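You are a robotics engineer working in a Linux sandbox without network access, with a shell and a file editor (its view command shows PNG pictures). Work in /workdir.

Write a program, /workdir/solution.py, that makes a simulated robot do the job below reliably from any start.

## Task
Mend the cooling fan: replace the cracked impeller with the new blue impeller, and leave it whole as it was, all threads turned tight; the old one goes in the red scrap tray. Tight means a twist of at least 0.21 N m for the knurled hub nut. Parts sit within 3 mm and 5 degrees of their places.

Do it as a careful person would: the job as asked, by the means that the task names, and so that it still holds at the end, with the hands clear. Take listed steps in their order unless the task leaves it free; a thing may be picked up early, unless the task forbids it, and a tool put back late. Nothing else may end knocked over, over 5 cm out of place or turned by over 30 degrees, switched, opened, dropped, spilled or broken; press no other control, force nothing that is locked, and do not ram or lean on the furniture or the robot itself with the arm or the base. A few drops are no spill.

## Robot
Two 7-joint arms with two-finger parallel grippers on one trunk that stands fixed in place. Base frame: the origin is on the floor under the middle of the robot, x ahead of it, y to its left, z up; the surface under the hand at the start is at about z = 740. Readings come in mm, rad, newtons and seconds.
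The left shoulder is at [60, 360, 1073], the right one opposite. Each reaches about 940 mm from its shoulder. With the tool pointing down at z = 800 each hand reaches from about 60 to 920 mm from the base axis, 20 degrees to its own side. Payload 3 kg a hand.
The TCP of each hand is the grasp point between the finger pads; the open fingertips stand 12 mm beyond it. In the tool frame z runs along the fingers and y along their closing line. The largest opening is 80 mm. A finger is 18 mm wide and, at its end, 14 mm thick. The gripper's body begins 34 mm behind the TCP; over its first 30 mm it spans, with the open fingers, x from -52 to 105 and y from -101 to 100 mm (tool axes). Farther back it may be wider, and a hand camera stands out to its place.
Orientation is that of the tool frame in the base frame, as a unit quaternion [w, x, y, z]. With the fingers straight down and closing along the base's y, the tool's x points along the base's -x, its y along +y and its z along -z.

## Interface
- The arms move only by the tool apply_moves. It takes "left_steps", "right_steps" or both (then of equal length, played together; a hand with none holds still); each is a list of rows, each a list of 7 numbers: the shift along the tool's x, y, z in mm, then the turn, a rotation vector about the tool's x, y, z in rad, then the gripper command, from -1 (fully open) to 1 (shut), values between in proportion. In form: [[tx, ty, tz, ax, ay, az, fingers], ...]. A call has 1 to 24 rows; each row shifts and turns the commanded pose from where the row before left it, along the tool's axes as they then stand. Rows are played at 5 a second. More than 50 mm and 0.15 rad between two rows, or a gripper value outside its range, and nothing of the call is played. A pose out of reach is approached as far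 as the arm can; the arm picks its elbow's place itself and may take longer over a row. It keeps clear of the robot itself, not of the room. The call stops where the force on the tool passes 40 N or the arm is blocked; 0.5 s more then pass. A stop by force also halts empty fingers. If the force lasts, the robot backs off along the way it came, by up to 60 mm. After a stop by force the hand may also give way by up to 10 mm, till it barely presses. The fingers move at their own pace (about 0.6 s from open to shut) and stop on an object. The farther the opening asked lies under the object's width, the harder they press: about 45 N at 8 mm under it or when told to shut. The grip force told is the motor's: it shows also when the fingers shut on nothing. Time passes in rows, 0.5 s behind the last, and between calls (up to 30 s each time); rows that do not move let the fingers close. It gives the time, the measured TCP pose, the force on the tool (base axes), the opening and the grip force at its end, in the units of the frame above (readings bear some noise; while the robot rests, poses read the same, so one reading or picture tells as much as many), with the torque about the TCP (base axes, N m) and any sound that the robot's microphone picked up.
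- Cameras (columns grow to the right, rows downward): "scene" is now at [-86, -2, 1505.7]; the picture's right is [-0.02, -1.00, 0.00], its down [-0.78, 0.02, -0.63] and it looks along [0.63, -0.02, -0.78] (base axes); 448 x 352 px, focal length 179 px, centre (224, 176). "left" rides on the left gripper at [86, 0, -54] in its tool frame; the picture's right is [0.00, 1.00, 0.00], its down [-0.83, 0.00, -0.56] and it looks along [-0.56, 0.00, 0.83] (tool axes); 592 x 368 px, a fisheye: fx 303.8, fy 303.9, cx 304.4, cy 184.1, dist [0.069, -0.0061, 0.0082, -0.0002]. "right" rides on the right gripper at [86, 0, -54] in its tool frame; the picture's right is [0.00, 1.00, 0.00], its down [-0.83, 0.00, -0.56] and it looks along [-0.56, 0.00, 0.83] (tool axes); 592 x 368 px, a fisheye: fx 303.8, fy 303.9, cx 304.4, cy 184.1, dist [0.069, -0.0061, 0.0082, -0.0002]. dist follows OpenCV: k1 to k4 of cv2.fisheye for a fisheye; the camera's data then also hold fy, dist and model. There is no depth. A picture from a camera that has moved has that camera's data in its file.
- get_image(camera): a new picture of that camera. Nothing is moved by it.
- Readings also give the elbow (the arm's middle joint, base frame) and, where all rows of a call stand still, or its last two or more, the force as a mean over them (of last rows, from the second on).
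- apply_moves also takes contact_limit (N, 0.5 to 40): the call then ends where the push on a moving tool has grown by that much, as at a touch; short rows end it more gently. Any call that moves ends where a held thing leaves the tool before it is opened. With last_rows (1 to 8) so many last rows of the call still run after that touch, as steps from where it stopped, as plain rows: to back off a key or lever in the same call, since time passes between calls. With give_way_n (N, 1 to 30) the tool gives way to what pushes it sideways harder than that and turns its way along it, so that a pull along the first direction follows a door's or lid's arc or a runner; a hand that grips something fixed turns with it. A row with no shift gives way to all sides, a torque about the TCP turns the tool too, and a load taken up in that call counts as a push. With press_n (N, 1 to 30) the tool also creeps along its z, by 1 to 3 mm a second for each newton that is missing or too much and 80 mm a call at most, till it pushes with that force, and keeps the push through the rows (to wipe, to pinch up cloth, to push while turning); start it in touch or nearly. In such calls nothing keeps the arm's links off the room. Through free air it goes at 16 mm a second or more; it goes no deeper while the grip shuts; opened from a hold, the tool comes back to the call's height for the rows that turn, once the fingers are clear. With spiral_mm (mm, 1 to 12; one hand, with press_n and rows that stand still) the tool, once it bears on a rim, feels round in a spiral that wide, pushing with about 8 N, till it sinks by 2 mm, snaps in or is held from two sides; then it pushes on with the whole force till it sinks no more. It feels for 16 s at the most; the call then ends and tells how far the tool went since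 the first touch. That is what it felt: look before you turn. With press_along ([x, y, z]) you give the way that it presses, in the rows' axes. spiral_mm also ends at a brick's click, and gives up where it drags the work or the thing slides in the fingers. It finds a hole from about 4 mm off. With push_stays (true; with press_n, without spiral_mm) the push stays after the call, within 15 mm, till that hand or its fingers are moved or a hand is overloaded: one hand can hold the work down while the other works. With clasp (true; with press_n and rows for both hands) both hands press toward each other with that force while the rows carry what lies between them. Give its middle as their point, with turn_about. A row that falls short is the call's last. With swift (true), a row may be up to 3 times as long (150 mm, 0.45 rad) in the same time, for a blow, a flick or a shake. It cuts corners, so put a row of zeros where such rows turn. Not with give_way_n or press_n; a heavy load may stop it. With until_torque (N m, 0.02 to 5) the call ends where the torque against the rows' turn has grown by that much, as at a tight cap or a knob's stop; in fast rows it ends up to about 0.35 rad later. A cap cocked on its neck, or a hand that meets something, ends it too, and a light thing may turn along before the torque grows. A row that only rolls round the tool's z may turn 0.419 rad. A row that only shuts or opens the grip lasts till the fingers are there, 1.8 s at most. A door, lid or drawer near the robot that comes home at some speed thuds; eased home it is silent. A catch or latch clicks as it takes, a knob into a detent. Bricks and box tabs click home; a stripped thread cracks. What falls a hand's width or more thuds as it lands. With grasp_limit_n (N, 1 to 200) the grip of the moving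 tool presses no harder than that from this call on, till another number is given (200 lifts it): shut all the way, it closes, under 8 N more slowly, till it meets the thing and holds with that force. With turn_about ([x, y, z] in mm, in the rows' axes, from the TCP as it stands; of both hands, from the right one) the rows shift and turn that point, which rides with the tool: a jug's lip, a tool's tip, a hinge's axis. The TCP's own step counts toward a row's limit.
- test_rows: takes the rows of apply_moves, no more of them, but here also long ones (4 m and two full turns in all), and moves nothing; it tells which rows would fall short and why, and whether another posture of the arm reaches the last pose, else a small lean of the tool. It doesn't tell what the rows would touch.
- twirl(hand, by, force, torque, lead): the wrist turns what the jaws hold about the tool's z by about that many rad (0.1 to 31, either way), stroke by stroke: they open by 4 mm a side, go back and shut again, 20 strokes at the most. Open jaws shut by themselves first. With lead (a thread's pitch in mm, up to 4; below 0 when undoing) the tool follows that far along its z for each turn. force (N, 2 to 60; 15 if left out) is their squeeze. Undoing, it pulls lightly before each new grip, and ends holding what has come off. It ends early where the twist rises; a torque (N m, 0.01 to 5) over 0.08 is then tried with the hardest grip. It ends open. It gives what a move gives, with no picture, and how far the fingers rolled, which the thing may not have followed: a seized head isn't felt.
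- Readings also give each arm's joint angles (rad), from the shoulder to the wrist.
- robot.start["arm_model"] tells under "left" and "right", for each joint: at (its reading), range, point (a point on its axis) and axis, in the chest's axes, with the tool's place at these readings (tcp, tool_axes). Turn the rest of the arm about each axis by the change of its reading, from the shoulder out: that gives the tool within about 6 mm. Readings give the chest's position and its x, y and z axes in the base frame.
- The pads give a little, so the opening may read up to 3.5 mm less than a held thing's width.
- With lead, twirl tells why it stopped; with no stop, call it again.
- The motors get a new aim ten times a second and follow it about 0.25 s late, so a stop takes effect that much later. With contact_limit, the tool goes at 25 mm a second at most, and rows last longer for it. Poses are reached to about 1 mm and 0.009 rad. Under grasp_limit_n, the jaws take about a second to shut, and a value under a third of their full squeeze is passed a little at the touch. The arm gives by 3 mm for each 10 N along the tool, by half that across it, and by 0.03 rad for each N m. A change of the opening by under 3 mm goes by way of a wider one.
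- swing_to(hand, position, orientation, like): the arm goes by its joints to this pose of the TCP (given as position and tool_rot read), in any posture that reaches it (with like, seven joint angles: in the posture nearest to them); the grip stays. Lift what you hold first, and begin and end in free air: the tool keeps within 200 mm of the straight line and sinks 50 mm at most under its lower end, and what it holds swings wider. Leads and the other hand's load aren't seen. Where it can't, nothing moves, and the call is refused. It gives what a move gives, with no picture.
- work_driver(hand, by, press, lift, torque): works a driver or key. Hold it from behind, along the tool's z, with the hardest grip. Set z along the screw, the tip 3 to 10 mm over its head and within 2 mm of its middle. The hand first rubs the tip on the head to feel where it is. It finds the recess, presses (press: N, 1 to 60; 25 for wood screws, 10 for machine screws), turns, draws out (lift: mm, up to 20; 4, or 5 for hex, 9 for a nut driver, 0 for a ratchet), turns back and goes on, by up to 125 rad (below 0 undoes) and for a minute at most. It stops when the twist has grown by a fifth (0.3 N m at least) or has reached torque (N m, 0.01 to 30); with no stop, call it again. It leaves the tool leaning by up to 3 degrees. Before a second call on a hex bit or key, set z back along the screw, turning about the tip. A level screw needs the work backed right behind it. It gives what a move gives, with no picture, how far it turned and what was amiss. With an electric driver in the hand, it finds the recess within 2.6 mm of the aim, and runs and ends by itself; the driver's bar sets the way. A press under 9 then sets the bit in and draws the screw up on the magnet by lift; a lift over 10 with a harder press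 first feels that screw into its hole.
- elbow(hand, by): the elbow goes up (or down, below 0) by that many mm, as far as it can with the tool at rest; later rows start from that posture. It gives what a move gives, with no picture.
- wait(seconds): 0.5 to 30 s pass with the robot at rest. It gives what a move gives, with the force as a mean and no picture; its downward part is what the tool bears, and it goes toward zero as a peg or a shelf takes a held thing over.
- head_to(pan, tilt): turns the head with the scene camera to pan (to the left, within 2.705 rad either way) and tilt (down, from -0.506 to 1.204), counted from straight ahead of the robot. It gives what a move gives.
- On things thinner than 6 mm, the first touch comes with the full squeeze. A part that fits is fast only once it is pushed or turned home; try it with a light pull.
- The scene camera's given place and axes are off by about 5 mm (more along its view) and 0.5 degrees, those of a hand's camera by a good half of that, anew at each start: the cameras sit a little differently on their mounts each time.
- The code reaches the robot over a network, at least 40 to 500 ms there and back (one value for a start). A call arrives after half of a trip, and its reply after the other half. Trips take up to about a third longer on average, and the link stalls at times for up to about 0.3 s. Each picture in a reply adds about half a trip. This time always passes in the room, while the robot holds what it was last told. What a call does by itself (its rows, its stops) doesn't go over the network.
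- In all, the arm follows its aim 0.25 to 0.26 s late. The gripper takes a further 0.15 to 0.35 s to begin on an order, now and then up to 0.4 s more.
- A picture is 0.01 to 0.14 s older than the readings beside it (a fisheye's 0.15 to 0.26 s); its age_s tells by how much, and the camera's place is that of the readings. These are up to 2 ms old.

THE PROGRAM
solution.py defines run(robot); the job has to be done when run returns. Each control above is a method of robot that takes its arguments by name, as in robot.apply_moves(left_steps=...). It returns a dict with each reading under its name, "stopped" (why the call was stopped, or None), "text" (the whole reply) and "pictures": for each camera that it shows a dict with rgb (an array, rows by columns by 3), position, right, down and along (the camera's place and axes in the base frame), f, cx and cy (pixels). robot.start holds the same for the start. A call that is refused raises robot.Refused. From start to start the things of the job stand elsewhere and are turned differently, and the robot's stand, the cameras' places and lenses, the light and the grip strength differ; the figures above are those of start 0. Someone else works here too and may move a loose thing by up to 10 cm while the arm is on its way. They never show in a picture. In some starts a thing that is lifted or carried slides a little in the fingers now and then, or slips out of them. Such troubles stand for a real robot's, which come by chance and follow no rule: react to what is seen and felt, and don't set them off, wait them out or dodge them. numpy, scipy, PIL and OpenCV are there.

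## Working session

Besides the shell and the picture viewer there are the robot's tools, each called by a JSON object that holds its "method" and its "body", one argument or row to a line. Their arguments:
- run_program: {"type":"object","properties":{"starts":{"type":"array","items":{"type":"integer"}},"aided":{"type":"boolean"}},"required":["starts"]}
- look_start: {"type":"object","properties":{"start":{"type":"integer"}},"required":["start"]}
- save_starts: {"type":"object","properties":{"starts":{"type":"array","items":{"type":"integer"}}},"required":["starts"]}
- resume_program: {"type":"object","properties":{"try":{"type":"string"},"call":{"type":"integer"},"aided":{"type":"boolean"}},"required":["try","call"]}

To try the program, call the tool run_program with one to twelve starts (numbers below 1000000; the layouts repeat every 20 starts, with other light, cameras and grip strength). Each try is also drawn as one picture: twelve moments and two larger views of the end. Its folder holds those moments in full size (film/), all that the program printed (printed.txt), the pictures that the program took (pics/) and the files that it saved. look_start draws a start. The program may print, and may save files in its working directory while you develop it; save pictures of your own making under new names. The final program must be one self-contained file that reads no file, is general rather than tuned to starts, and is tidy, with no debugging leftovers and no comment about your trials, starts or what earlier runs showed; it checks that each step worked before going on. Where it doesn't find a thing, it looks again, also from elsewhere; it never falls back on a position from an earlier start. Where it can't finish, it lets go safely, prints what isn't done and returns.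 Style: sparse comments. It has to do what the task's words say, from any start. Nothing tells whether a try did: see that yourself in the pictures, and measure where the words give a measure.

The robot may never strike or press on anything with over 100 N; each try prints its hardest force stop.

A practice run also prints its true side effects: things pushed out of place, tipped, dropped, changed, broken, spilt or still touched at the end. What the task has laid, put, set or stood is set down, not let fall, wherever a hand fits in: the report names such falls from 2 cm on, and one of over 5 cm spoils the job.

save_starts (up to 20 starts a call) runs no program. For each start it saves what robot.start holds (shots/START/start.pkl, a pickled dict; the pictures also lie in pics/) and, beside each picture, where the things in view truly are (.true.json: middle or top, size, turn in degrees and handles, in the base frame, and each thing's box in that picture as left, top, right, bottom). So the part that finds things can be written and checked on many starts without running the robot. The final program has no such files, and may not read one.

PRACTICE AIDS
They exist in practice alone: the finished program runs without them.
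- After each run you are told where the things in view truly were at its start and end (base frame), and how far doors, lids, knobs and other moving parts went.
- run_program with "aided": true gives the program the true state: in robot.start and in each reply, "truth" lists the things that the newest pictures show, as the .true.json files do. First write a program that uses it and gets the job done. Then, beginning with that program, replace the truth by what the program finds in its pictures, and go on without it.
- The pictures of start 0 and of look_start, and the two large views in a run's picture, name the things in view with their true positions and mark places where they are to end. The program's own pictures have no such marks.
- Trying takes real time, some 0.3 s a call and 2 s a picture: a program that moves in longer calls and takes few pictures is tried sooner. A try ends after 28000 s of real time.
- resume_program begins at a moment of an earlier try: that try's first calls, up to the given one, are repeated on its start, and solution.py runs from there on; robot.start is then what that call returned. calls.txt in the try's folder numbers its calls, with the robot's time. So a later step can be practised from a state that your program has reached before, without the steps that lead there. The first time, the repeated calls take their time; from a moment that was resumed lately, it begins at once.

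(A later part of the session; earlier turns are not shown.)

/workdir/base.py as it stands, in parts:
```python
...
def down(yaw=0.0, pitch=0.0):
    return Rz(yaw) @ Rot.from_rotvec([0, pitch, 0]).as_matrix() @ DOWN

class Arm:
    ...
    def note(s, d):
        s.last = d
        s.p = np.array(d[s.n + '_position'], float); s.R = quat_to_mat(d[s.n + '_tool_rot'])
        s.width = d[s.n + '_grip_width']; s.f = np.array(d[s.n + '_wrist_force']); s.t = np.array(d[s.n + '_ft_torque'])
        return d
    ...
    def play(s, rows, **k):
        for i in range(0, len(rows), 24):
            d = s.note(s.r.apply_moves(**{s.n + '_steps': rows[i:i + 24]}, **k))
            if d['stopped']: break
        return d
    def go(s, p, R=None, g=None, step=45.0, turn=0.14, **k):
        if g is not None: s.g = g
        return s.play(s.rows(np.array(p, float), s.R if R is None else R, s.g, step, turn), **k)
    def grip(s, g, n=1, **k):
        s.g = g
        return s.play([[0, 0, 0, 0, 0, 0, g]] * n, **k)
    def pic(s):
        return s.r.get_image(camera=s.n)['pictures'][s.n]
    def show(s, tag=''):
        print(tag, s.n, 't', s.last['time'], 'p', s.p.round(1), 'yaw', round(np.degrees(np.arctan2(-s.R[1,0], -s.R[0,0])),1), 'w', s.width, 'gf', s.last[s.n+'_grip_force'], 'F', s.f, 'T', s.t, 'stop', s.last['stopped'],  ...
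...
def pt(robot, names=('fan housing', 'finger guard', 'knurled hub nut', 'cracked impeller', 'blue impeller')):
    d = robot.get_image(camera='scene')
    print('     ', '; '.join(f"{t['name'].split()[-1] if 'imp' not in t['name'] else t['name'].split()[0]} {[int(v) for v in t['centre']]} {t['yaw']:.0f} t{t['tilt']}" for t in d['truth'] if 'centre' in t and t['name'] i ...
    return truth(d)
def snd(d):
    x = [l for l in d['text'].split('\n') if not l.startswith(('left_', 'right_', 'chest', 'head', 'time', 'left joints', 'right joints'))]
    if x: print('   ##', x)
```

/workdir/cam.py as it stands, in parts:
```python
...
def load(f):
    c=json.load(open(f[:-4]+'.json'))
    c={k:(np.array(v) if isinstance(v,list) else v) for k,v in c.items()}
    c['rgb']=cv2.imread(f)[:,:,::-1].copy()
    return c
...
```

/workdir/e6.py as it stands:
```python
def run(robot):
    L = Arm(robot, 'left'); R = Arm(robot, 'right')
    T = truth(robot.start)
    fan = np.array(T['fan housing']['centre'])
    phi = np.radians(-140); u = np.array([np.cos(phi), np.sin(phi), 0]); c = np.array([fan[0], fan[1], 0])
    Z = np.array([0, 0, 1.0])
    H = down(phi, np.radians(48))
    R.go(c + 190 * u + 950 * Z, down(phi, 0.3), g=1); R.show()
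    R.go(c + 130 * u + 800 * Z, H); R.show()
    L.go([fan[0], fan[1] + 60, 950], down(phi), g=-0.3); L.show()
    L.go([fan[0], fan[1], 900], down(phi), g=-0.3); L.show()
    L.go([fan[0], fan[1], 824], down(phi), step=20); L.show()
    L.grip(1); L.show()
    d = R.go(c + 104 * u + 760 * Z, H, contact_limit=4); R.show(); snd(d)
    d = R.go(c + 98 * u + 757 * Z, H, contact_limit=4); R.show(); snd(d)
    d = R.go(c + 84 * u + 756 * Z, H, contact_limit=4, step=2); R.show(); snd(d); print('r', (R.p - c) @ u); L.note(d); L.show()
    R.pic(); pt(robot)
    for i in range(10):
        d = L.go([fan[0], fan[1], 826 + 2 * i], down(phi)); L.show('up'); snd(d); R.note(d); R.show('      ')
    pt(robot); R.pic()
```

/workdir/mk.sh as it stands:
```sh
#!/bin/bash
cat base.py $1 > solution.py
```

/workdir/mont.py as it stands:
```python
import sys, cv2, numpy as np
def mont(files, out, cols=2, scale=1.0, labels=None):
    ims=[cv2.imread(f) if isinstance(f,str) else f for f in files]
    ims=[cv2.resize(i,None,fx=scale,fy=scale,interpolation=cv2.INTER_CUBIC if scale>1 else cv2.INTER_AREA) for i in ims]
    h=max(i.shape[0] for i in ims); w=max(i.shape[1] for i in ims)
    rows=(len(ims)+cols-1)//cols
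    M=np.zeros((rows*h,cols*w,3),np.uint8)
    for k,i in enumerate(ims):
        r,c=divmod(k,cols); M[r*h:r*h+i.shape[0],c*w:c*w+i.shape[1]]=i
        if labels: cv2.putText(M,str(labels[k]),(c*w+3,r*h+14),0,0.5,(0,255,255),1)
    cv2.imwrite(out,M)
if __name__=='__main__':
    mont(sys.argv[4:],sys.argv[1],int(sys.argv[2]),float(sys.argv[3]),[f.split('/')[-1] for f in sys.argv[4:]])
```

View /workdir/runs/007_start0/film.png

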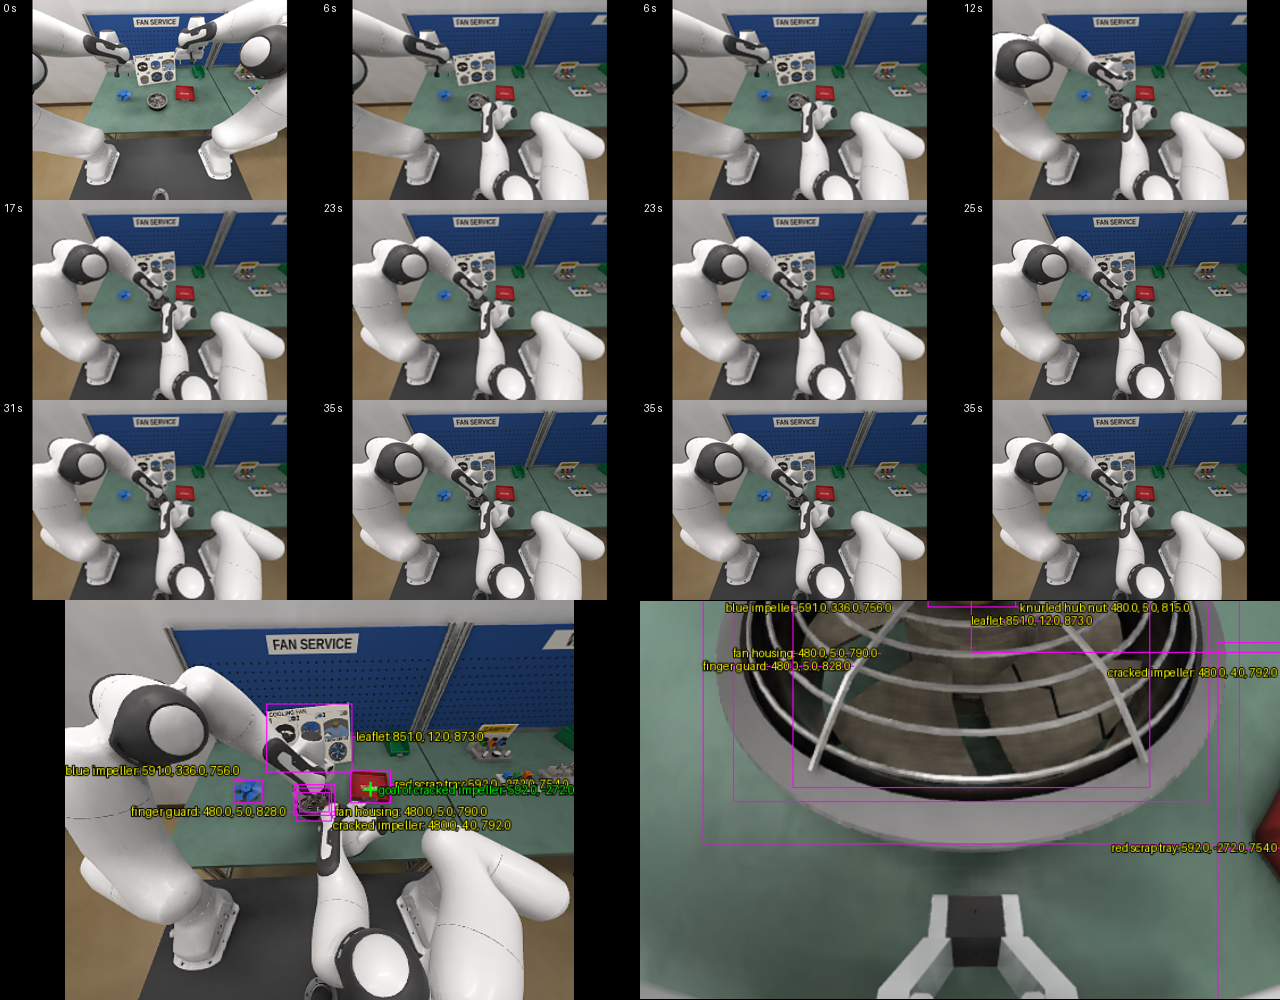

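```bash
cd /workdir; sed -i 's/np.radians(-140)/np.radians(-95)/; s/c + 190 \* u + 950/c + 220 * u + 950/' e6.py; sed -i "s/R.pic(); pt(robot)/R.pic(); pt(robot); print(d['right_joint angles'], d['left_joint angles'])/" e6.py; ./mk.sh e6.py
cat > kin.py <<'E'
import numpy as np, pickle
from scipy.spatial.transform import Rotation as Rot
from scipy.optimize import least_squares
from base import down
st=pickle.load(open('shots/0/start.pkl','rb'))
def fk(hand,q,full=False):
    m=st['arm_model'][hand]
    R=np.eye(3); t=np.zeros(3); pts=[]
    for a,p,w,qq in zip(m['at'],m['point'],m['axis'],q):
        p=np.array(p); w=np.array(w); w=w/np.linalg.norm(w)
        pts.append(R@p+t+[0,0,1073])
        Ri=Rot.from_rotvec(w*(qq-a)).as_matrix()
        t=t+R@(p-Ri@p); R=R@Ri
    P=R@np.array(m['tcp'])+t+[0,0,1073]; A=R@np.array(m['tool_axes']).T
    return (P,A,pts) if full else (P,A)
def ik(hand,P,A,q0,w=0.02):
    rg=np.array(st['arm_model'][hand]['range']); mid=rg.mean(1); half=(rg[:,1]-rg[:,0])/2
    def f(q):
        p,a=fk(hand,q)
        return np.r_[(p-P)/10,Rot.from_matrix(A.T@a).as_rotvec()*30,w*((q-mid)/half)**3*10]
    s=least_squares(f,np.clip(q0,rg[:,0]+1e-3,rg[:,1]-1e-3),bounds=(rg[:,0],rg[:,1]))
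    return s.x,np.linalg.norm(s.fun[:6]),np.minimum(s.x-rg[:,0],rg[:,1]-s.x)
if __name__=='__main__':
    np.set_printoptions(precision=2,suppress=True,linewidth=150)
    for fan in [(480,0),(600,-120),(600,120),(760,-120),(760,100)]:
        print(fan)
        for ph in (-70,-90,-110,-130,-150,-180,-210):
            phi=np.radians(ph); u=np.array([np.cos(phi),np.sin(phi),0])
            q=np.array(st['arm_model']['right']['at'])
            for s in np.linspace(0.2,1,5):
                q,e,m=ik('right',np.array([*fan,756+200*(1-s)])+90*u,down(phi*min(1,s*2),np.radians(45)*max(0,2*s-1)),q)
            print('  ',ph,q,round(e,2),round(m.min(),2),m.argmin()+1)
E
python3 kin.py
```

```text
(480, 0)
   -70 [0.29 0.63 0.09 2.13 1.19 0.81 0.54] 0.0 0.91 4
   -90 [-0.05  0.61  0.49  2.3   1.56  0.46  0.41] 0.0 0.74 4
   -110 [0.46 0.49 0.08 2.41 2.25 0.58 0.24] 0.0 0.61 5
   -130 [ 1.49  0.61 -0.7   2.5   2.75  0.71  0.59] 0.0 0.12 5
   -150 [ 2.22  1.19 -0.99  2.44  2.86  0.53  1.56] 0.01 0.0 5
   -180 [ 2.03  1.14 -0.83  2.05  2.79 -0.16  1.94] 0.0 0.07 5
   -210 [ 1.71  1.15 -0.66  1.67  2.86 -0.58  2.08] 4.09 0.0 6
(600, -120)
   -70 [ 0.2   0.8  -0.13  1.78  1.    1.1   0.59] 0.0 0.92 2
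   -90 [0.02 0.67 0.1  2.05 1.22 0.78 0.61] 0.0 0.98 4
   -110 [-0.27  0.64  0.47  2.21  1.61  0.43  0.45] 0.0 0.82 4
   -130 [ 0.42  0.53 -0.12  2.32  2.31  0.6   0.37] 0.0 0.55 5
   -150 [ 1.38  0.78 -0.82  2.4   2.75  0.68  0.84] 0.0 0.11 5
   -180 [ 1.78  1.16 -0.93  2.17  2.82  0.18  1.7 ] 0.0 0.04 5
   -210 [ 1.42  1.16 -0.65  1.65  2.73 -0.52  2.  ] 0.0 0.06 6
(600, 120)
   -70 [ 0.53  0.95 -0.08  1.52  1.15  0.96  0.87] 0.0 0.78 2
   -90 [0.41 0.82 0.15 1.79 1.39 0.57 0.83] 0.0 0.91 2
   -110 [0.47 0.77 0.2  1.87 1.98 0.33 0.59] 0.0 0.88 5
   -130 [ 1.3   0.85 -0.55  1.94  2.53  0.46  0.88] 0.0 0.34 5
   -150 [ 1.67  1.1  -0.81  1.84  2.67  0.23  1.41] 0.0 0.19 5
   -180 [ 1.42  1.23 -0.49  1.28  2.52 -0.52  1.82] 0.0 0.06 6
   -210 [ 1.46  1.3  -0.64  1.19  2.86 -0.58  1.94] 10.66 0.0 6
(760, -120)
   -70 [0.02 1.37 0.03 0.73 0.72 1.4  1.  ] 0.0 0.36 2
   -90 [ 0.14  1.02 -0.1   1.38  1.1   1.03  0.91] 0.0 0.71 2
   -110 [0.08 0.86 0.07 1.7  1.34 0.65 0.89] 0.0 0.87 2
   -130 [0.01 0.81 0.27 1.8  1.81 0.31 0.68] 0.0 0.89 6
   -150 [ 0.77  0.84 -0.45  1.87  2.44  0.43  0.85] 0.0 0.42 5
   -180 [ 1.23  1.16 -0.76  1.68  2.59  0.05  1.59] 0.0 0.27 5
   -210 [ 1.04  1.34 -0.64  1.1   2.86 -0.58  1.65] 2.5 0.0 5
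(760, 100)
   -70 [0.13 1.6  0.75 0.47 0.02 1.19 1.38] 2.28 0.12 2
   -90 [ 0.43  1.18 -0.09  1.11  1.16  0.88  1.18] 0.0 0.55 2
   -110 [0.47 1.02 0.02 1.42 1.43 0.49 1.14] 0.0 0.71 2
   -130 [0.53 1.   0.09 1.43 1.88 0.15 0.99] 0.0 0.73 2
   -150 [ 0.99  1.11 -0.37  1.35  2.31  0.05  1.27] 0.0 0.55 5
   -180 [ 1.02  1.47 -0.52  0.66  2.86 -0.58  1.27] 2.18 0.0 6
   -210 [ 1.15  1.43 -0.62  0.84  2.86 -0.58  1.75] 13.16 0.0 6
```

{"method": "run_program", "body": {
  "starts": [0],
  "aided": true
}}

```text
start 0: the program ran to its end; ended at 28 s after 23 calls; force stops 0; side effects: fr guard is still touched; picture: runs/008_start0/film.png
truly, at the start (base frame, mm): fan housing middle [479.0, 3.0, 770.0], turned -108.0 degrees; blue impeller middle [591.0, 336.0, 756.0], turned -85.0 degrees; knurled hub nut middle [479.0, 3.0, 795.0], turned -108.0 degrees; finger guard middle [479.0, 3.0, 808.0], turned -108.0 degrees; cracked impeller middle [479.0, 3.0, 772.0], turned -108.0 degrees; red scrap tray top [592.0, -272.0, 744.0], turned -99.0 degrees; red scrap tray middle [592.0, -272.0, 754.0], turned -99.0 degrees; leaflet middle [851.0, 12.0, 873.0], turned -80.0 degrees
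truly, at the end (base frame, mm): fan housing middle [479.0, 6.0, 770.0], turned -108.0 degrees; blue impeller middle [591.0, 336.0, 756.0], turned -85.0 degrees; knurled hub nut middle [479.0, 6.0, 795.0], turned -108.0 degrees; finger guard middle [480.0, 6.0, 827.0], turned -108.0 degrees; cracked impeller middle [479.0, 6.0, 772.0], turned -108.0 degrees; red scrap tray top [592.0, -272.0, 744.0], turned -99.0 degrees; red scrap tray middle [592.0, -272.0, 754.0], turned -99.0 degrees; leaflet middle [851.0, 12.0, 873.0], turned -80.0 degrees
34.9 gf 44.4 F [-0.1 -0.4 -4.1] T [-0.13 -0.3  -0.03] stop None None
       right t 18.7 p [471.7 -90.4 757.1] yaw -95.0 w 0.1 gf 34.8 F [-0.2  0.8 -0.3] T [ 0.01  0.01 -0.01] stop None None
up left t 19.6 p [479.1   4.  827. ] yaw -94.8 w 34.9 gf 44.6 F [-0.4 -0.2 -8.5] T [-0.01 -0.01  0.03] stop None None
       right t 19.6 p [471.7 -90.3 757.1] yaw -95.0 w 0.1 gf 34.2 F [ 0.2  0.1 -0.5] T [0.   0.   0.01] stop None None
up left t 20.7 p [479.8   2.2 833. ] yaw -95.4 w 34.9 gf 45.3 F [-0.6 -1.  -0.9] T [-0.02  0.01 -0.02] stop None None
   ## ['heard: pop']
       right t 20.7 p [471.4 -90.4 756. ] yaw -95.0 w 0.1 gf 34.3 F [ 0.6 -0.5  0.2] T [ 0.01 -0.01  0.02] stop None None
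up left t 21.6 p [478.4   3.6 831.3] yaw -94.9 w 34.9 gf 45.0 F [ 0.2 -0.1 -0.8] T [0.05 0.   0.01] stop None None
       right t 21.6 p [471.4 -90.4 756. ] yaw -95.0 w 0.1 gf 34.5 F [0.8 0.5 0.5] T [-0.01  0.02 -0.03] stop None None
up left t 22.6 p [478.8   2.7 834. ] yaw -94.9 w 34.9 gf 45.4 F [ 0.3  0.4 -0.2] T [-0.01 -0.01 -0.01] stop None None
       right t 22.6 p [471.3 -90.3 756. ] yaw -95.0 w 0.1 gf 34.4 F [-0.5  0.  -1.3] T [ 0.   -0.03  0.01] stop None None
up left t 23.5 p [478.7   3.  835.6] yaw -94.9 w 34.9 gf 45.1 F [-0.5  0.1 -0.9] T [ 0.    0.05 -0.01] stop None None
       right t 23.5 p [471.4 -90.4 756. ] yaw -95.0 w 0.1 gf 35.0 F [ 0.2 -0.4  0.7] T [ 0.03  0.03 -0.01] stop None None
up left t 24.4 p [479.2   3.2 838. ] yaw -94.9 w 34.9 gf 44.7 F [ 0.   0.4 -1.5] T [0.02 0.   0.  ] stop None None
       right t 24.4 p [471.4 -90.4 756. ] yaw -95.0 w 0.1 gf 34.5 F [-0.7  0.1  0. ] T [0.   0.01 0.01] stop None None
up left t 25.3 p [479.5   1.9 840. ] yaw -94.9 w 34.9 gf 44.4 F [-0.2  0.4 -0.1] T [-0.02  0.01  0.01] stop None None
       right t 25.3 p [471.4 -90.4 756. ] yaw -95.0 w 0.1 gf 35.1 F [-0.5 -0.3 -0.2] T [0.01 0.02 0.03] stop None None
up left t 26.2 p [478.3   3.  841.9] yaw -95.3 w 34.9 gf 45.0 F [0.  0.7 0.2] T [0.01 0.01 0.02] stop None None
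       right t 26.2 p [471.4 -90.4 756. ] yaw -95.0 w 0.1 gf 34.3 F [-0.4 -0.1 -0.6] T [ 0.    0.01 -0.04] stop None None
up left t 27.2 p [479.9   3.1 844.1] yaw -94.8 w 34.9 gf 45.0 F [ 0.4 -1.  -1.4] T [ 0.    0.   -0.02] stop None None
       right t 27.2 p [471.3 -90.3 756. ] yaw -95.0 w 0.1 gf 34.6 F [-0.4  0.1  0. ] T [-0.03  0.    0.01] stop None None
      housing [479, 6, 770] -108 t0; blue [591, 336, 756] -85 t0; nut [479, 6, 795] -108 t0; guard [480, 6, 827] -108 t1; cracked [479, 6, 772] -108 t0
```

```bash
cd /workdir; head -14 runs/008_start0/printed.txt | cut -c1-300; tail -5 runs/008_start0/calls.txt | cut -c1-200
cat > e7.py <<'E'
def run(robot):
    L = Arm(robot, 'left'); R = Arm(robot, 'right')
    fan = np.array([479, 5.5, 0]); Z = np.array([0, 0, 1.0])
    R.go(R.p + [0, -70, 70]); R.go([450, -300, 950], down(0), g=-1)
    L.go([479, 3, 880]); L.go([420, 210, 880], down(0)); L.pic()
    L.go([420, 210, 790]); 
    d = L.go([420, 210, 765], contact_limit=3, step=3); L.show(); snd(d); pt(robot)
    L.grip(-0.3); L.go([420, 210, 900]); pt(robot)
    L.go([400, 380, 950])
    R.go(fan + 900 * Z, down(0)); R.pic()
    R.go(fan + [55, 0, 850], down(0, 0.6)); R.pic()
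    R.go(fan + 840 * Z, down(0)); R.pic()
    R.go(fan + [-40, 0, 830], down(0)); R.pic()
    R.go(fan + 840 * Z, down(0), g=0)
    R.go(fan + 802 * Z, down(0), step=10); R.show(); R.pic()
    R.grip(1); R.show(); R.pic()
    d = R.note(robot.twirl(hand='right', by=-3, force=40, lead=-1.25)); R.show(); snd(d); pt(robot)
    d = R.note(robot.twirl(hand='right', by=-6, force=20, lead=-1.25)); R.show(); snd(d); pt(robot)
E
./mk.sh e7.py
```

```text
 right t 3.0 p [ 460.7 -216.3  950.1] yaw -95.0 w 0.1 gf 34.5 F [-0.1  0.  -0.6] T [ 0.02  0.   -0.01] stop None None
 right t 4.7 p [ 467.1 -126.4  800. ] yaw -95.4 w 0.1 gf 34.4 F [-0.5  0.7 -0.4] T [-0.01  0.02  0.03] stop None None
 left t 7.8 p [480.1  63.2 949.5] yaw -94.9 w 52.1 gf 0.1 F [-0.8 -0.4  0.6] T [ 0.03 -0.04  0.  ] stop None None
 left t 8.9 p [479.2   4.1 900.5] yaw -95.2 w 52.1 gf 0.0 F [-0.1  0.9  0.5] T [-0.05 -0.04  0.03] stop None None
 left t 10.4 p [476.9   1.  824.4] yaw -94.9 w 52.1 gf 0.0 F [ 0.   0.5 -0.2] T [0.01 0.05 0.01] stop None None
 left t 11.8 p [477.2   1.1 824.5] yaw -94.9 w 34.9 gf 45.0 F [ 0.4 -0.1  0.1] T [-0.05  0.08 -0.04] stop None None
 right t 14.4 p [ 469.  -100.3  760.8] yaw -95.0 w 0.1 gf 34.4 F [-0.1  0.6 -0.2] T [0.04 0.02 0.01] stop None None
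 right t 15.4 p [469.8 -95.  757.7] yaw -95.0 w 0.1 gf 34.3 F [-0.4 -0.3  0.4] T [ 0.01  0.04 -0.03] stop None None
 right t 17.1 p [471.5 -90.2 757.2] yaw -95.0 w 0.1 gf 34.9 F [-0.4 -0.6  0. ] T [0.   0.02 0.01] stop stopped in row 5 (right hand): the force on the tool changed by as much as was asked; the commanded pose now lies on the row's line, as far along as the tool got None
   ## ["stopped in row 5 (right hand): the force on the tool changed by as much as was asked; the commanded pose now lies on the row's line, as far along as the tool got"]
r 93.49901393275812
 left t 17.1 p [477.2   1.7 824.8] yaw -94.8 w 34.9 gf 45.3 F [1.5 0.6 1.4] T [-0.01  0.1   0.  ] stop stopped in row 5 (right hand): the force on the tool changed by as much as was asked; the commanded pose now lies on the row's line, as far along as the tool got None
      housing [477, 4, 770] -108 t0; blue [591, 336, 756] -85 t0; nut [477, 4, 795] -108 t0; guard [477, 4, 808] -108 t0; cracked [477, 4, 772] -108 t0
[0.26, 0.534, 0.173, 2.342, 1.813, 0.663, 0.326] [0.44, 0.435, 0.253, 2.215, -0.216, 0.511, -0.794]
19 25.3 s apply_moves
20 26.2 s apply_moves
21 27.2 s apply_moves
22 27.4 s get_image
23 27.7 s get_image
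```

{"method": "resume_program", "body": {
  "try": "008_start0",
  "call": 23,
  "aided": true
}}

```text
start 0: the program ran to its end; ended at 104 s after 29 calls; force stops 0; side effects: none; picture: runs/009_start0/film.png
truly, at the start (base frame, mm): fan housing middle [479.0, 3.0, 770.0], turned -108.0 degrees; blue impeller middle [591.0, 336.0, 756.0], turned -85.0 degrees; knurled hub nut middle [479.0, 3.0, 795.0], turned -108.0 degrees; finger guard middle [479.0, 3.0, 808.0], turned -108.0 degrees; cracked impeller middle [479.0, 3.0, 772.0], turned -108.0 degrees; red scrap tray top [592.0, -272.0, 744.0], turned -99.0 degrees; red scrap tray middle [592.0, -272.0, 754.0], turned -99.0 degrees; leaflet middle [851.0, 12.0, 873.0], turned -80.0 degrees
truly, at the end (base frame, mm): fan housing middle [478.0, 1.0, 770.0], turned -104.0 degrees; blue impeller middle [591.0, 336.0, 756.0], turned -85.0 degrees; knurled hub nut middle [478.0, 1.0, 797.0], turned 50.0 degrees; finger guard middle [417.0, 209.0, 758.0], turned -13.0 degrees; cracked impeller middle [478.0, 1.0, 772.0], turned -104.0 degrees; red scrap tray top [592.0, -272.0, 744.0], turned -99.0 degrees; red scrap tray middle [592.0, -272.0, 754.0], turned -99.0 degrees; leaflet middle [851.0, 12.0, 873.0], turned -80.0 degrees
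 left t 40.1 p [419.3 210.4 776. ] yaw 0.1 w 34.8 gf 45.7 F [0.1 0.1 0.3] T [ 0.05 -0.02  0.02] stop stopped in row 7 (left hand): the force on the tool changed by as much as was asked; the commanded pose now lies on the row's line, as far along as the tool got None
   ## ["stopped in row 7 (left hand): the force on the tool changed by as much as was asked; the commanded pose now lies on the row's line, as far along as the tool got"]
      housing [479, 6, 770] -108 t0; blue [591, 336, 756] -85 t0; nut [479, 6, 795] -108 t0; guard [417, 210, 759] -13 t0; cracked [479, 6, 772] -108 t0
      housing [479, 6, 770] -108 t0; blue [591, 336, 756] -85 t0; nut [479, 6, 795] -108 t0; guard [417, 209, 758] -13 t0; cracked [479, 6, 772] -108 t0
 right t 55.9 p [479.    4.7 800.6] yaw -0.0 w 39.9 gf 0.1 F [-0.2 -0.6 -0.1] T [ 0.01 -0.04 -0.03] stop None None
 right t 57.6 p [478.8   5.1 800.8] yaw -0.0 w 26.7 gf 45.2 F [-0.5  1.4  0.6] T [ 0.03  0.01 -0.04] stop None None
 right t 68.6 p [478.4   3.8 801.1] yaw 171.9 w 41.9 gf 0.2 F [ 0.7  0.1 -0.4] T [-0.01  0.    0.03] stop None None
   ## ['fingers rolled: -3.002', 'strokes: 2']
      housing [478, 4, 770] -107 t0; blue [591, 336, 756] -85 t0; nut [478, 4, 796] 65 t0; guard [417, 209, 758] -13 t0; cracked [478, 4, 772] -107 t0
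 right t 103.7 p [477.1   1.6 802.6] yaw 156.0 w 42.0 gf 0.1 F [ 0.2 -1.1 -0.1] T [ 0.02  0.02 -0.02] stop None None
   ## ['fingers rolled: -6.004', 'strokes: 4']
      housing [478, 1, 770] -104 t0; blue [591, 336, 756] -85 t0; nut [478, 1, 797] 50 t0; guard [417, 209, 758] -13 t0; cracked [478, 1, 772] -104 t0
```

```bash
cd /workdir; ls runs/009_start0/pics/*.png; python3 mont.py v/a.png 2 1.4 $(ls runs/009_start0/pics/*_right.png | tail -6)
```

```text
runs/009_start0/pics/028_right.png
runs/009_start0/pics/034_left.png
runs/009_start0/pics/038_scene.png
runs/009_start0/pics/041_scene.png
runs/009_start0/pics/044_right.png
runs/009_start0/pics/047_right.png
runs/009_start0/pics/049_right.png
runs/009_start0/pics/051_right.png
runs/009_start0/pics/055_right.png
runs/009_start0/pics/057_right.png
runs/009_start0/pics/060_scene.png
runs/009_start0/pics/063_scene.png
```

View /workdir/v/a.png

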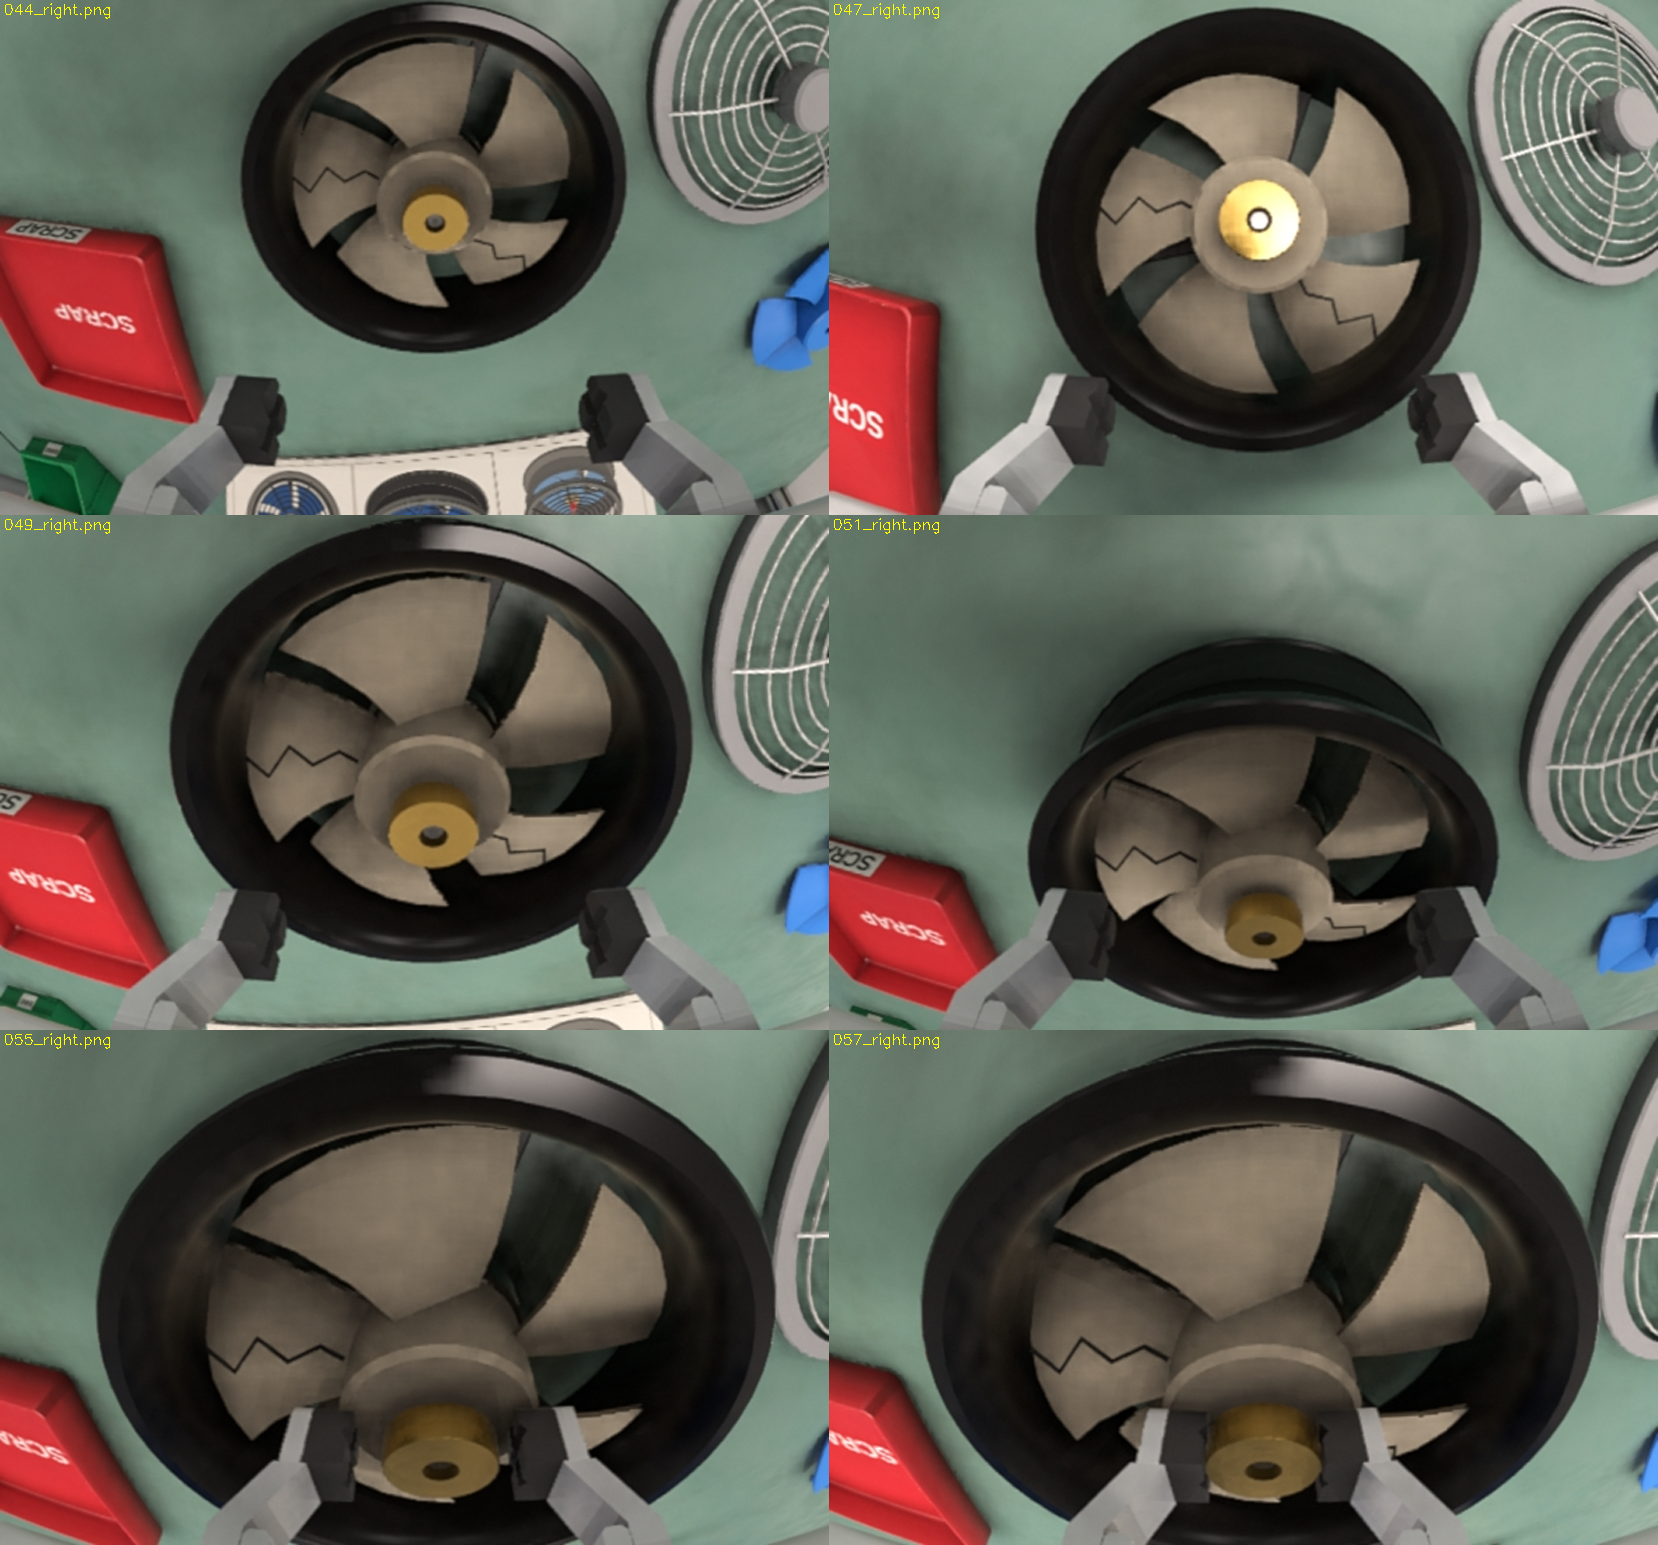

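```bash
cd /workdir; tail -2 runs/009_start0/calls.txt
cat > e8.py <<'E'
def run(robot):
    L = Arm(robot, 'left'); R = Arm(robot, 'right'); R.g = 0
    Z = np.array([0, 0, 1.0])
    d = R.note(robot.twirl(hand='right', by=-30, force=20, lead=-1.25)); R.show(); snd(d); T = pt(robot)
    if R.width > 33:
        d = R.note(robot.twirl(hand='right', by=-30, force=20, lead=-1.25)); R.show(); snd(d); T = pt(robot)
    print(d['text'])
    R.pic()
    R.g = 1
    R.go(R.p + 30 * Z, step=10); R.show(); pt(robot); R.pic()
E
./mk.sh e8.py
```

```text
51 103.7 s twirl
52 104.0 s get_image
```

{"method": "resume_program", "body": {
  "try": "009_start0",
  "call": 52,
  "aided": true
}}

```text
start 0: the program ran to its end; ended at 246 s after 8 calls; force stops 0; side effects: fr nut is still touched; picture: runs/010_start0/film.png
truly, at the start (base frame, mm): fan housing middle [479.0, 3.0, 770.0], turned -108.0 degrees; blue impeller middle [591.0, 336.0, 756.0], turned -85.0 degrees; knurled hub nut middle [479.0, 3.0, 795.0], turned -108.0 degrees; finger guard middle [479.0, 3.0, 808.0], turned -108.0 degrees; cracked impeller middle [479.0, 3.0, 772.0], turned -108.0 degrees; red scrap tray top [592.0, -272.0, 744.0], turned -99.0 degrees; red scrap tray middle [592.0, -272.0, 754.0], turned -99.0 degrees; leaflet middle [851.0, 12.0, 873.0], turned -80.0 degrees
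truly, at the end (base frame, mm): fan housing middle [476.0, -5.0, 770.0], turned -89.0 degrees; blue impeller middle [591.0, 336.0, 756.0], turned -85.0 degrees; knurled hub nut middle [476.0, -4.0, 837.0], turned -19.0 degrees; finger guard middle [417.0, 209.0, 758.0], turned -13.0 degrees; cracked impeller middle [476.0, -5.0, 772.0], turned -89.0 degrees; red scrap tray top [592.0, -272.0, 744.0], turned -99.0 degrees; red scrap tray middle [592.0, -272.0, 754.0], turned -99.0 degrees; leaflet middle [851.0, 12.0, 873.0], turned -80.0 degrees
 right t 170.0 p [477.   -2.4 806.1] yaw -93.8 w 41.9 gf 0.0 F [ 0.4  0.4 -0.6] T [ 0.03 -0.03  0.  ] stop None None
   ## ['fingers rolled: -14.486', 'strokes: 6']
      housing [477, -1, 770] -96 t0; blue [591, 336, 756] -85 t0; nut [477, -1, 800] 161 t0; guard [417, 209, 758] -13 t0; cracked [477, -1, 772] -96 t0
 right t 243.6 p [475.9  -4.7 814. ] yaw -93.8 w 26.8 gf 16.8 F [-0.4  0.2 -0.8] T [-0.01  0.    0.03] stop it has come off its thread and is still held None
   ## ['fingers rolled: -15.708', 'strokes: 6', 'stopped: it has come off its thread and is still held']
      housing [476, -5, 770] -89 t0; blue [591, 336, 756] -85 t0; nut [476, -5, 807] -19 t0; guard [417, 209, 758] -13 t0; cracked [476, -5, 772] -89 t0
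time: 243.6
left_position: [398.7, 377.9, 950.0]
left_tool_rot: [0.002, 0.0, 1.0, -0.002]
left_wrist_force: [-0.2, 0.9, 0.0]
left_ft_torque: [0.02, 0.0, 0.01]
left_grip_width: 51.8
left_grip_force: 0.0
left_joint angles: [0.068, -0.454, -0.14, 2.878, -0.087, 0.71, 0.009]
left_elbow: [-4.2, 374.6, 1394.6]
right_position: [475.9, -4.7, 814.0]
right_tool_rot: [0.003, 0.73, 0.683, 0.003]
right_wrist_force: [-0.4, 0.2, -0.8]
right_ft_torque: [-0.01, 0.0, 0.03]
right_grip_width: 26.8
right_grip_force: 16.8
right_joint angles: [-0.236, 0.723, 0.913, 2.159, -0.93, 0.717, -3.325]
right_elbow: [312.7, -352.0, 1276.1]
chest position: [-0.0, -0.0, 1072.9]
chest axes: [[1.0, 0.0, 0.0], [0.0, 1.0, 0.0], [0.0, 0.0, 1.0]]
head pan, tilt: [-0.024, 0.894]
fingers rolled: -15.708
strokes: 6
stopped: it has come off its thread and is still held
 right t 245.6 p [476.   -4.3 844.5] yaw -93.8 w 26.4 gf 43.4 F [-0.1  0.6 -1. ] T [-0.01  0.04  0.01] stop None None
      housing [476, -5, 770] -89 t0; blue [591, 336, 756] -85 t0; nut [476, -4, 837] -19 t0; guard [417, 209, 758] -13 t0; cracked [476, -5, 772] -89 t0
```

```bash
cd /workdir; tail -1 runs/010_start0/calls.txt
cat > e9.py <<'E'
def run(robot):
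    L = Arm(robot, 'left'); R = Arm(robot, 'right'); R.g = 1
    Z = np.array([0, 0, 1.0]); fan = np.array([476, -5, 0.])
    R.go([400, -150, 845], down(0)); R.go([400, -150, 770])
    d = R.go([400, -150, 745], contact_limit=3, step=3); R.show(); snd(d); R.pic()
    R.grip(0); R.go([400, -150, 850]); pt(robot); R.pic()
    for i in range(3):
        R.play([[0, 0, 0, 0, 0, 0, 0]]); R.show('zero')
    for i in range(5):
        R.play([[0, 1, 0, 0, 0, 0, 0]]); R.show('y+1')
    for i in range(4):
        R.play([[0, 30 * (-1) ** i, 0, 0, 0, 0, 0]]); R.show('y30')
    R.go(fan + 850 * Z, down(0), g=-0.6); R.pic()
    R.go(fan + 810 * Z); d = R.go(fan + 775 * Z, contact_limit=3, step=3); R.show('touch'); snd(d)
    R.go(R.p + 3 * Z); R.grip(1); R.show(); R.pic()
    for i in range(5):
        d = R.play([[0, 0, -2, 0, 0, 0, 1]]); R.show('up'); snd(d)
    pt(robot)
    d = R.play([[0, 0, -10, 0, 0, 0, 1]] * 5); R.show('up'); snd(d); pt(robot); R.pic()
E
./mk.sh e9.py
```

```text
60 246.2 s get_image
```

{"method": "resume_program", "body": {
  "try": "010_start0",
  "call": 60,
  "aided": true
}}

```text
start 0: the program ran to its end; ended at 281 s after 36 calls; force stops 1, the hardest at 61 N; side effects: none; picture: runs/011_start0/film.png
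truly, at the start (base frame, mm): fan housing middle [479.0, 3.0, 770.0], turned -108.0 degrees; blue impeller middle [591.0, 336.0, 756.0], turned -85.0 degrees; knurled hub nut middle [479.0, 3.0, 795.0], turned -108.0 degrees; finger guard middle [479.0, 3.0, 808.0], turned -108.0 degrees; cracked impeller middle [479.0, 3.0, 772.0], turned -108.0 degrees; red scrap tray top [592.0, -272.0, 744.0], turned -99.0 degrees; red scrap tray middle [592.0, -272.0, 754.0], turned -99.0 degrees; leaflet middle [851.0, 12.0, 873.0], turned -80.0 degrees
truly, at the end (base frame, mm): fan housing middle [478.0, -22.0, 770.0], turned -89.0 degrees; blue impeller middle [591.0, 336.0, 756.0], turned -85.0 degrees; knurled hub nut middle [416.0, -119.0, 747.0], turned 11.0 degrees; finger guard middle [417.0, 209.0, 758.0], turned -13.0 degrees; cracked impeller middle [478.0, -23.0, 772.0], turned -88.0 degrees; red scrap tray top [592.0, -272.0, 744.0], turned -99.0 degrees; red scrap tray middle [592.0, -272.0, 754.0], turned -99.0 degrees; leaflet middle [851.0, 12.0, 873.0], turned -80.0 degrees
t 264.9 p [ 416.5 -123.   814.7] yaw -64.1 w 40.4 gf 0.1 F [-0.4  0.7 -0.6] T [ 0.04 -0.03  0.01] stop None None
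y30 right t 265.8 p [ 388.9 -134.8  813.3] yaw -64.0 w 40.4 gf 0.0 F [ 0.5  0.3 -0.1] T [ 0.   -0.01  0.02] stop None None
touch right t 270.9 p [472.  -10.5 803.1] yaw -62.4 w 64.2 gf 0.1 F [ 0.  -0.3  0. ] T [ 0.03  0.03 -0.04] stop stopped in row 4 (right hand): the force on the tool changed by as much as was asked; the commanded pose now lies on the row's line, as far along as the tool got None
   ## ['stops so far: 1, the hardest at 61 N', "stopped in row 4 (right hand): the force on the tool changed by as much as was asked; the commanded pose now lies on the row's line, as far along as the tool got"]
 right t 273.5 p [471.6 -10.4 805. ] yaw -62.4 w 6.8 gf 44.8 F [-0.3  0.   0.1] T [-0.11  0.21  0.  ] stop None None
up right t 275.0 p [471.8 -10.4 806.6] yaw -62.4 w 0.2 gf 26.3 F [-0.9  0.7  0.5] T [-0.02  0.    0.02] stop stopped in row 1 (right hand): the held thing left the tool; the commanded pose is now the measured one None
   ## ['stops so far: 1, the hardest at 61 N', 'stopped in row 1 (right hand): the held thing left the tool; the commanded pose is now the measured one']
up right t 275.9 p [471.8 -10.3 808.7] yaw -62.4 w 0.2 gf 25.7 F [-0.3  0.2 -1. ] T [ 0.02 -0.01  0.03] stop None None
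   ## ['stops so far: 1, the hardest at 61 N']
up right t 276.8 p [471.4 -10.3 810.4] yaw -62.4 w 0.2 gf 27.0 F [-0.3  0.6  0.7] T [ 0.   -0.01  0.  ] stop None None
   ## ['stops so far: 1, the hardest at 61 N']
up right t 277.8 p [471.4 -11.4 812.4] yaw -62.4 w 0.2 gf 26.3 F [ 0.1 -0.1 -0.6] T [ 0.01 -0.01 -0.01] stop None None
   ## ['stops so far: 1, the hardest at 61 N']
up right t 278.7 p [471.6 -11.2 814.2] yaw -62.4 w 0.2 gf 26.7 F [ 0.2 -0.5 -0.2] T [0.04 0.   0.  ] stop None None
   ## ['stops so far: 1, the hardest at 61 N']
      housing [478, -22, 770] -89 t0; blue [591, 336, 756] -85 t0; nut [416, -119, 747] 11 t0; guard [417, 209, 758] -13 t0; cracked [478, -23, 772] -88 t0
up right t 280.1 p [472.1 -11.8 825.1] yaw -62.9 w 0.2 gf 26.3 F [ 0.4 -0.2 -0.2] T [0.02 0.03 0.03] stop None None
   ## ['right hand out of reach, approached as far as the arm can: row 2 (row 2: joint 7 at its end (1 is at the shoulder); short by 9.0 mm and 0.0 rad)', 'stops so far: 1, the hardest at 61 N']
      housing [478, -22, 770] -89 t0; blue [591, 336, 756] -85 t0; nut [416, -119, 747] 11 t0; guard [417, 209, 758] -13 t0; cracked [478, -23, 772] -88 t0
```

```bash
cd /workdir; cat runs/011_start0/printed.txt | cut -c1-170
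```

```text
 right t 250.7 p [ 415.2 -120.1  805.5] yaw -63.8 w 26.7 gf 43.1 F [-0.2  0.1  3.4] T [ 0.02 -0.04  0.01] stop stopped in row 2 (right hand): the force on the tool change
   ## ['stops so far: 1, the hardest at 61 N', "stopped in row 2 (right hand): the force on the tool changed by as much as was asked; the commanded pose now lies on the r
      housing [466, -23, 770] -88 t0; blue [591, 336, 756] -85 t0; nut [416, -119, 747] 11 t0; guard [417, 209, 758] -13 t0; cracked [466, -24, 772] -88 t0
zero right t 255.7 p [ 412.8 -126.4  814.4] yaw -63.8 w 40.4 gf 0.2 F [0.2 0.2 0. ] T [ 0.01  0.04 -0.03] stop None None
zero right t 256.6 p [ 412.8 -126.4  814.4] yaw -63.8 w 40.4 gf 0.1 F [0.  0.7 0.8] T [0.02 0.01 0.06] stop None None
zero right t 257.5 p [ 412.8 -126.4  814.4] yaw -63.8 w 40.4 gf 0.1 F [-0.5  0.   0.1] T [-0.02  0.   -0.01] stop None None
y+1 right t 258.4 p [ 413.4 -125.8  814.6] yaw -63.8 w 40.4 gf 0.1 F [ 0.  -0.1  0. ] T [ 0.   -0.02 -0.01] stop None None
y+1 right t 259.4 p [ 413.4 -125.   814.6] yaw -63.8 w 40.4 gf 0.0 F [-0.4  0.1  0. ] T [ 0.03 -0.03  0.02] stop None None
y+1 right t 260.3 p [ 414.7 -125.   814.7] yaw -63.8 w 40.4 gf 0.1 F [-0.3 -0.4 -1.1] T [-0.01 -0.01  0.03] stop None None
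y+1 right t 261.2 p [ 415.5 -123.9  814.5] yaw -63.8 w 40.4 gf 0.0 F [ 0.5 -0.5  0.6] T [0.   0.01 0.  ] stop None None
y+1 right t 262.1 p [ 416.4 -123.5  814.8] yaw -63.8 w 40.4 gf 0.1 F [-0.3  0.4 -0.7] T [-0.01  0.01 -0.04] stop None None
y30 right t 263.0 p [ 417.8 -122.5  814.7] yaw -64.3 w 40.4 gf 0.1 F [ 0.  -0.7  0.3] T [-0.01  0.01 -0.01] stop None None
y30 right t 263.9 p [ 389.8 -136.1  813.2] yaw -64.0 w 40.4 gf 0.0 F [ 1.1  0.7 -0.4] T [0.02 0.   0.01] stop None None
y30 right t 264.9 p [ 416.5 -123.   814.7] yaw -64.1 w 40.4 gf 0.1 F [-0.4  0.7 -0.6] T [ 0.04 -0.03  0.01] stop None None
y30 right t 265.8 p [ 388.9 -134.8  813.3] yaw -64.0 w 40.4 gf 0.0 F [ 0.5  0.3 -0.1] T [ 0.   -0.01  0.02] stop None None
touch right t 270.9 p [472.  -10.5 803.1] yaw -62.4 w 64.2 gf 0.1 F [ 0.  -0.3  0. ] T [ 0.03  0.03 -0.04] stop stopped in row 4 (right hand): the force on the tool chang
   ## ['stops so far: 1, the hardest at 61 N', "stopped in row 4 (right hand): the force on the tool changed by as much as was asked; the commanded pose now lies on the r
 right t 273.5 p [471.6 -10.4 805. ] yaw -62.4 w 6.8 gf 44.8 F [-0.3  0.   0.1] T [-0.11  0.21  0.  ] stop None None
up right t 275.0 p [471.8 -10.4 806.6] yaw -62.4 w 0.2 gf 26.3 F [-0.9  0.7  0.5] T [-0.02  0.    0.02] stop stopped in row 1 (right hand): the held thing left the tool; 
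   ## ['stops so far: 1, the hardest at 61 N', 'stopped in row 1 (right hand): the held thing left the tool; the commanded pose is now the measured one']
up right t 275.9 p [471.8 -10.3 808.7] yaw -62.4 w 0.2 gf 25.7 F [-0.3  0.2 -1. ] T [ 0.02 -0.01  0.03] stop None None
   ## ['stops so far: 1, the hardest at 61 N']
up right t 276.8 p [471.4 -10.3 810.4] yaw -62.4 w 0.2 gf 27.0 F [-0.3  0.6  0.7] T [ 0.   -0.01  0.  ] stop None None
   ## ['stops so far: 1, the hardest at 61 N']
up right t 277.8 p [471.4 -11.4 812.4] yaw -62.4 w 0.2 gf 26.3 F [ 0.1 -0.1 -0.6] T [ 0.01 -0.01 -0.01] stop None None
   ## ['stops so far: 1, the hardest at 61 N']
up right t 278.7 p [471.6 -11.2 814.2] yaw -62.4 w 0.2 gf 26.7 F [ 0.2 -0.5 -0.2] T [0.04 0.   0.  ] stop None None
   ## ['stops so far: 1, the hardest at 61 N']
      housing [478, -22, 770] -89 t0; blue [591, 336, 756] -85 t0; nut [416, -119, 747] 11 t0; guard [417, 209, 758] -13 t0; cracked [478, -23, 772] -88 t0
up right t 280.1 p [472.1 -11.8 825.1] yaw -62.9 w 0.2 gf 26.3 F [ 0.4 -0.2 -0.2] T [0.02 0.03 0.03] stop None None
   ## ['right hand out of reach, approached as far as the arm can: row 2 (row 2: joint 7 at its end (1 is at the shoulder); short by 9.0 mm and 0.0 rad)', 'stops so far: 
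      housing [478, -22, 770] -89 t0; blue [591, 336, 756] -85 t0; nut [416, -119, 747] 11 t0; guard [417, 209, 758] -13 t0; cracked [478, -23, 772] -88 t0
```

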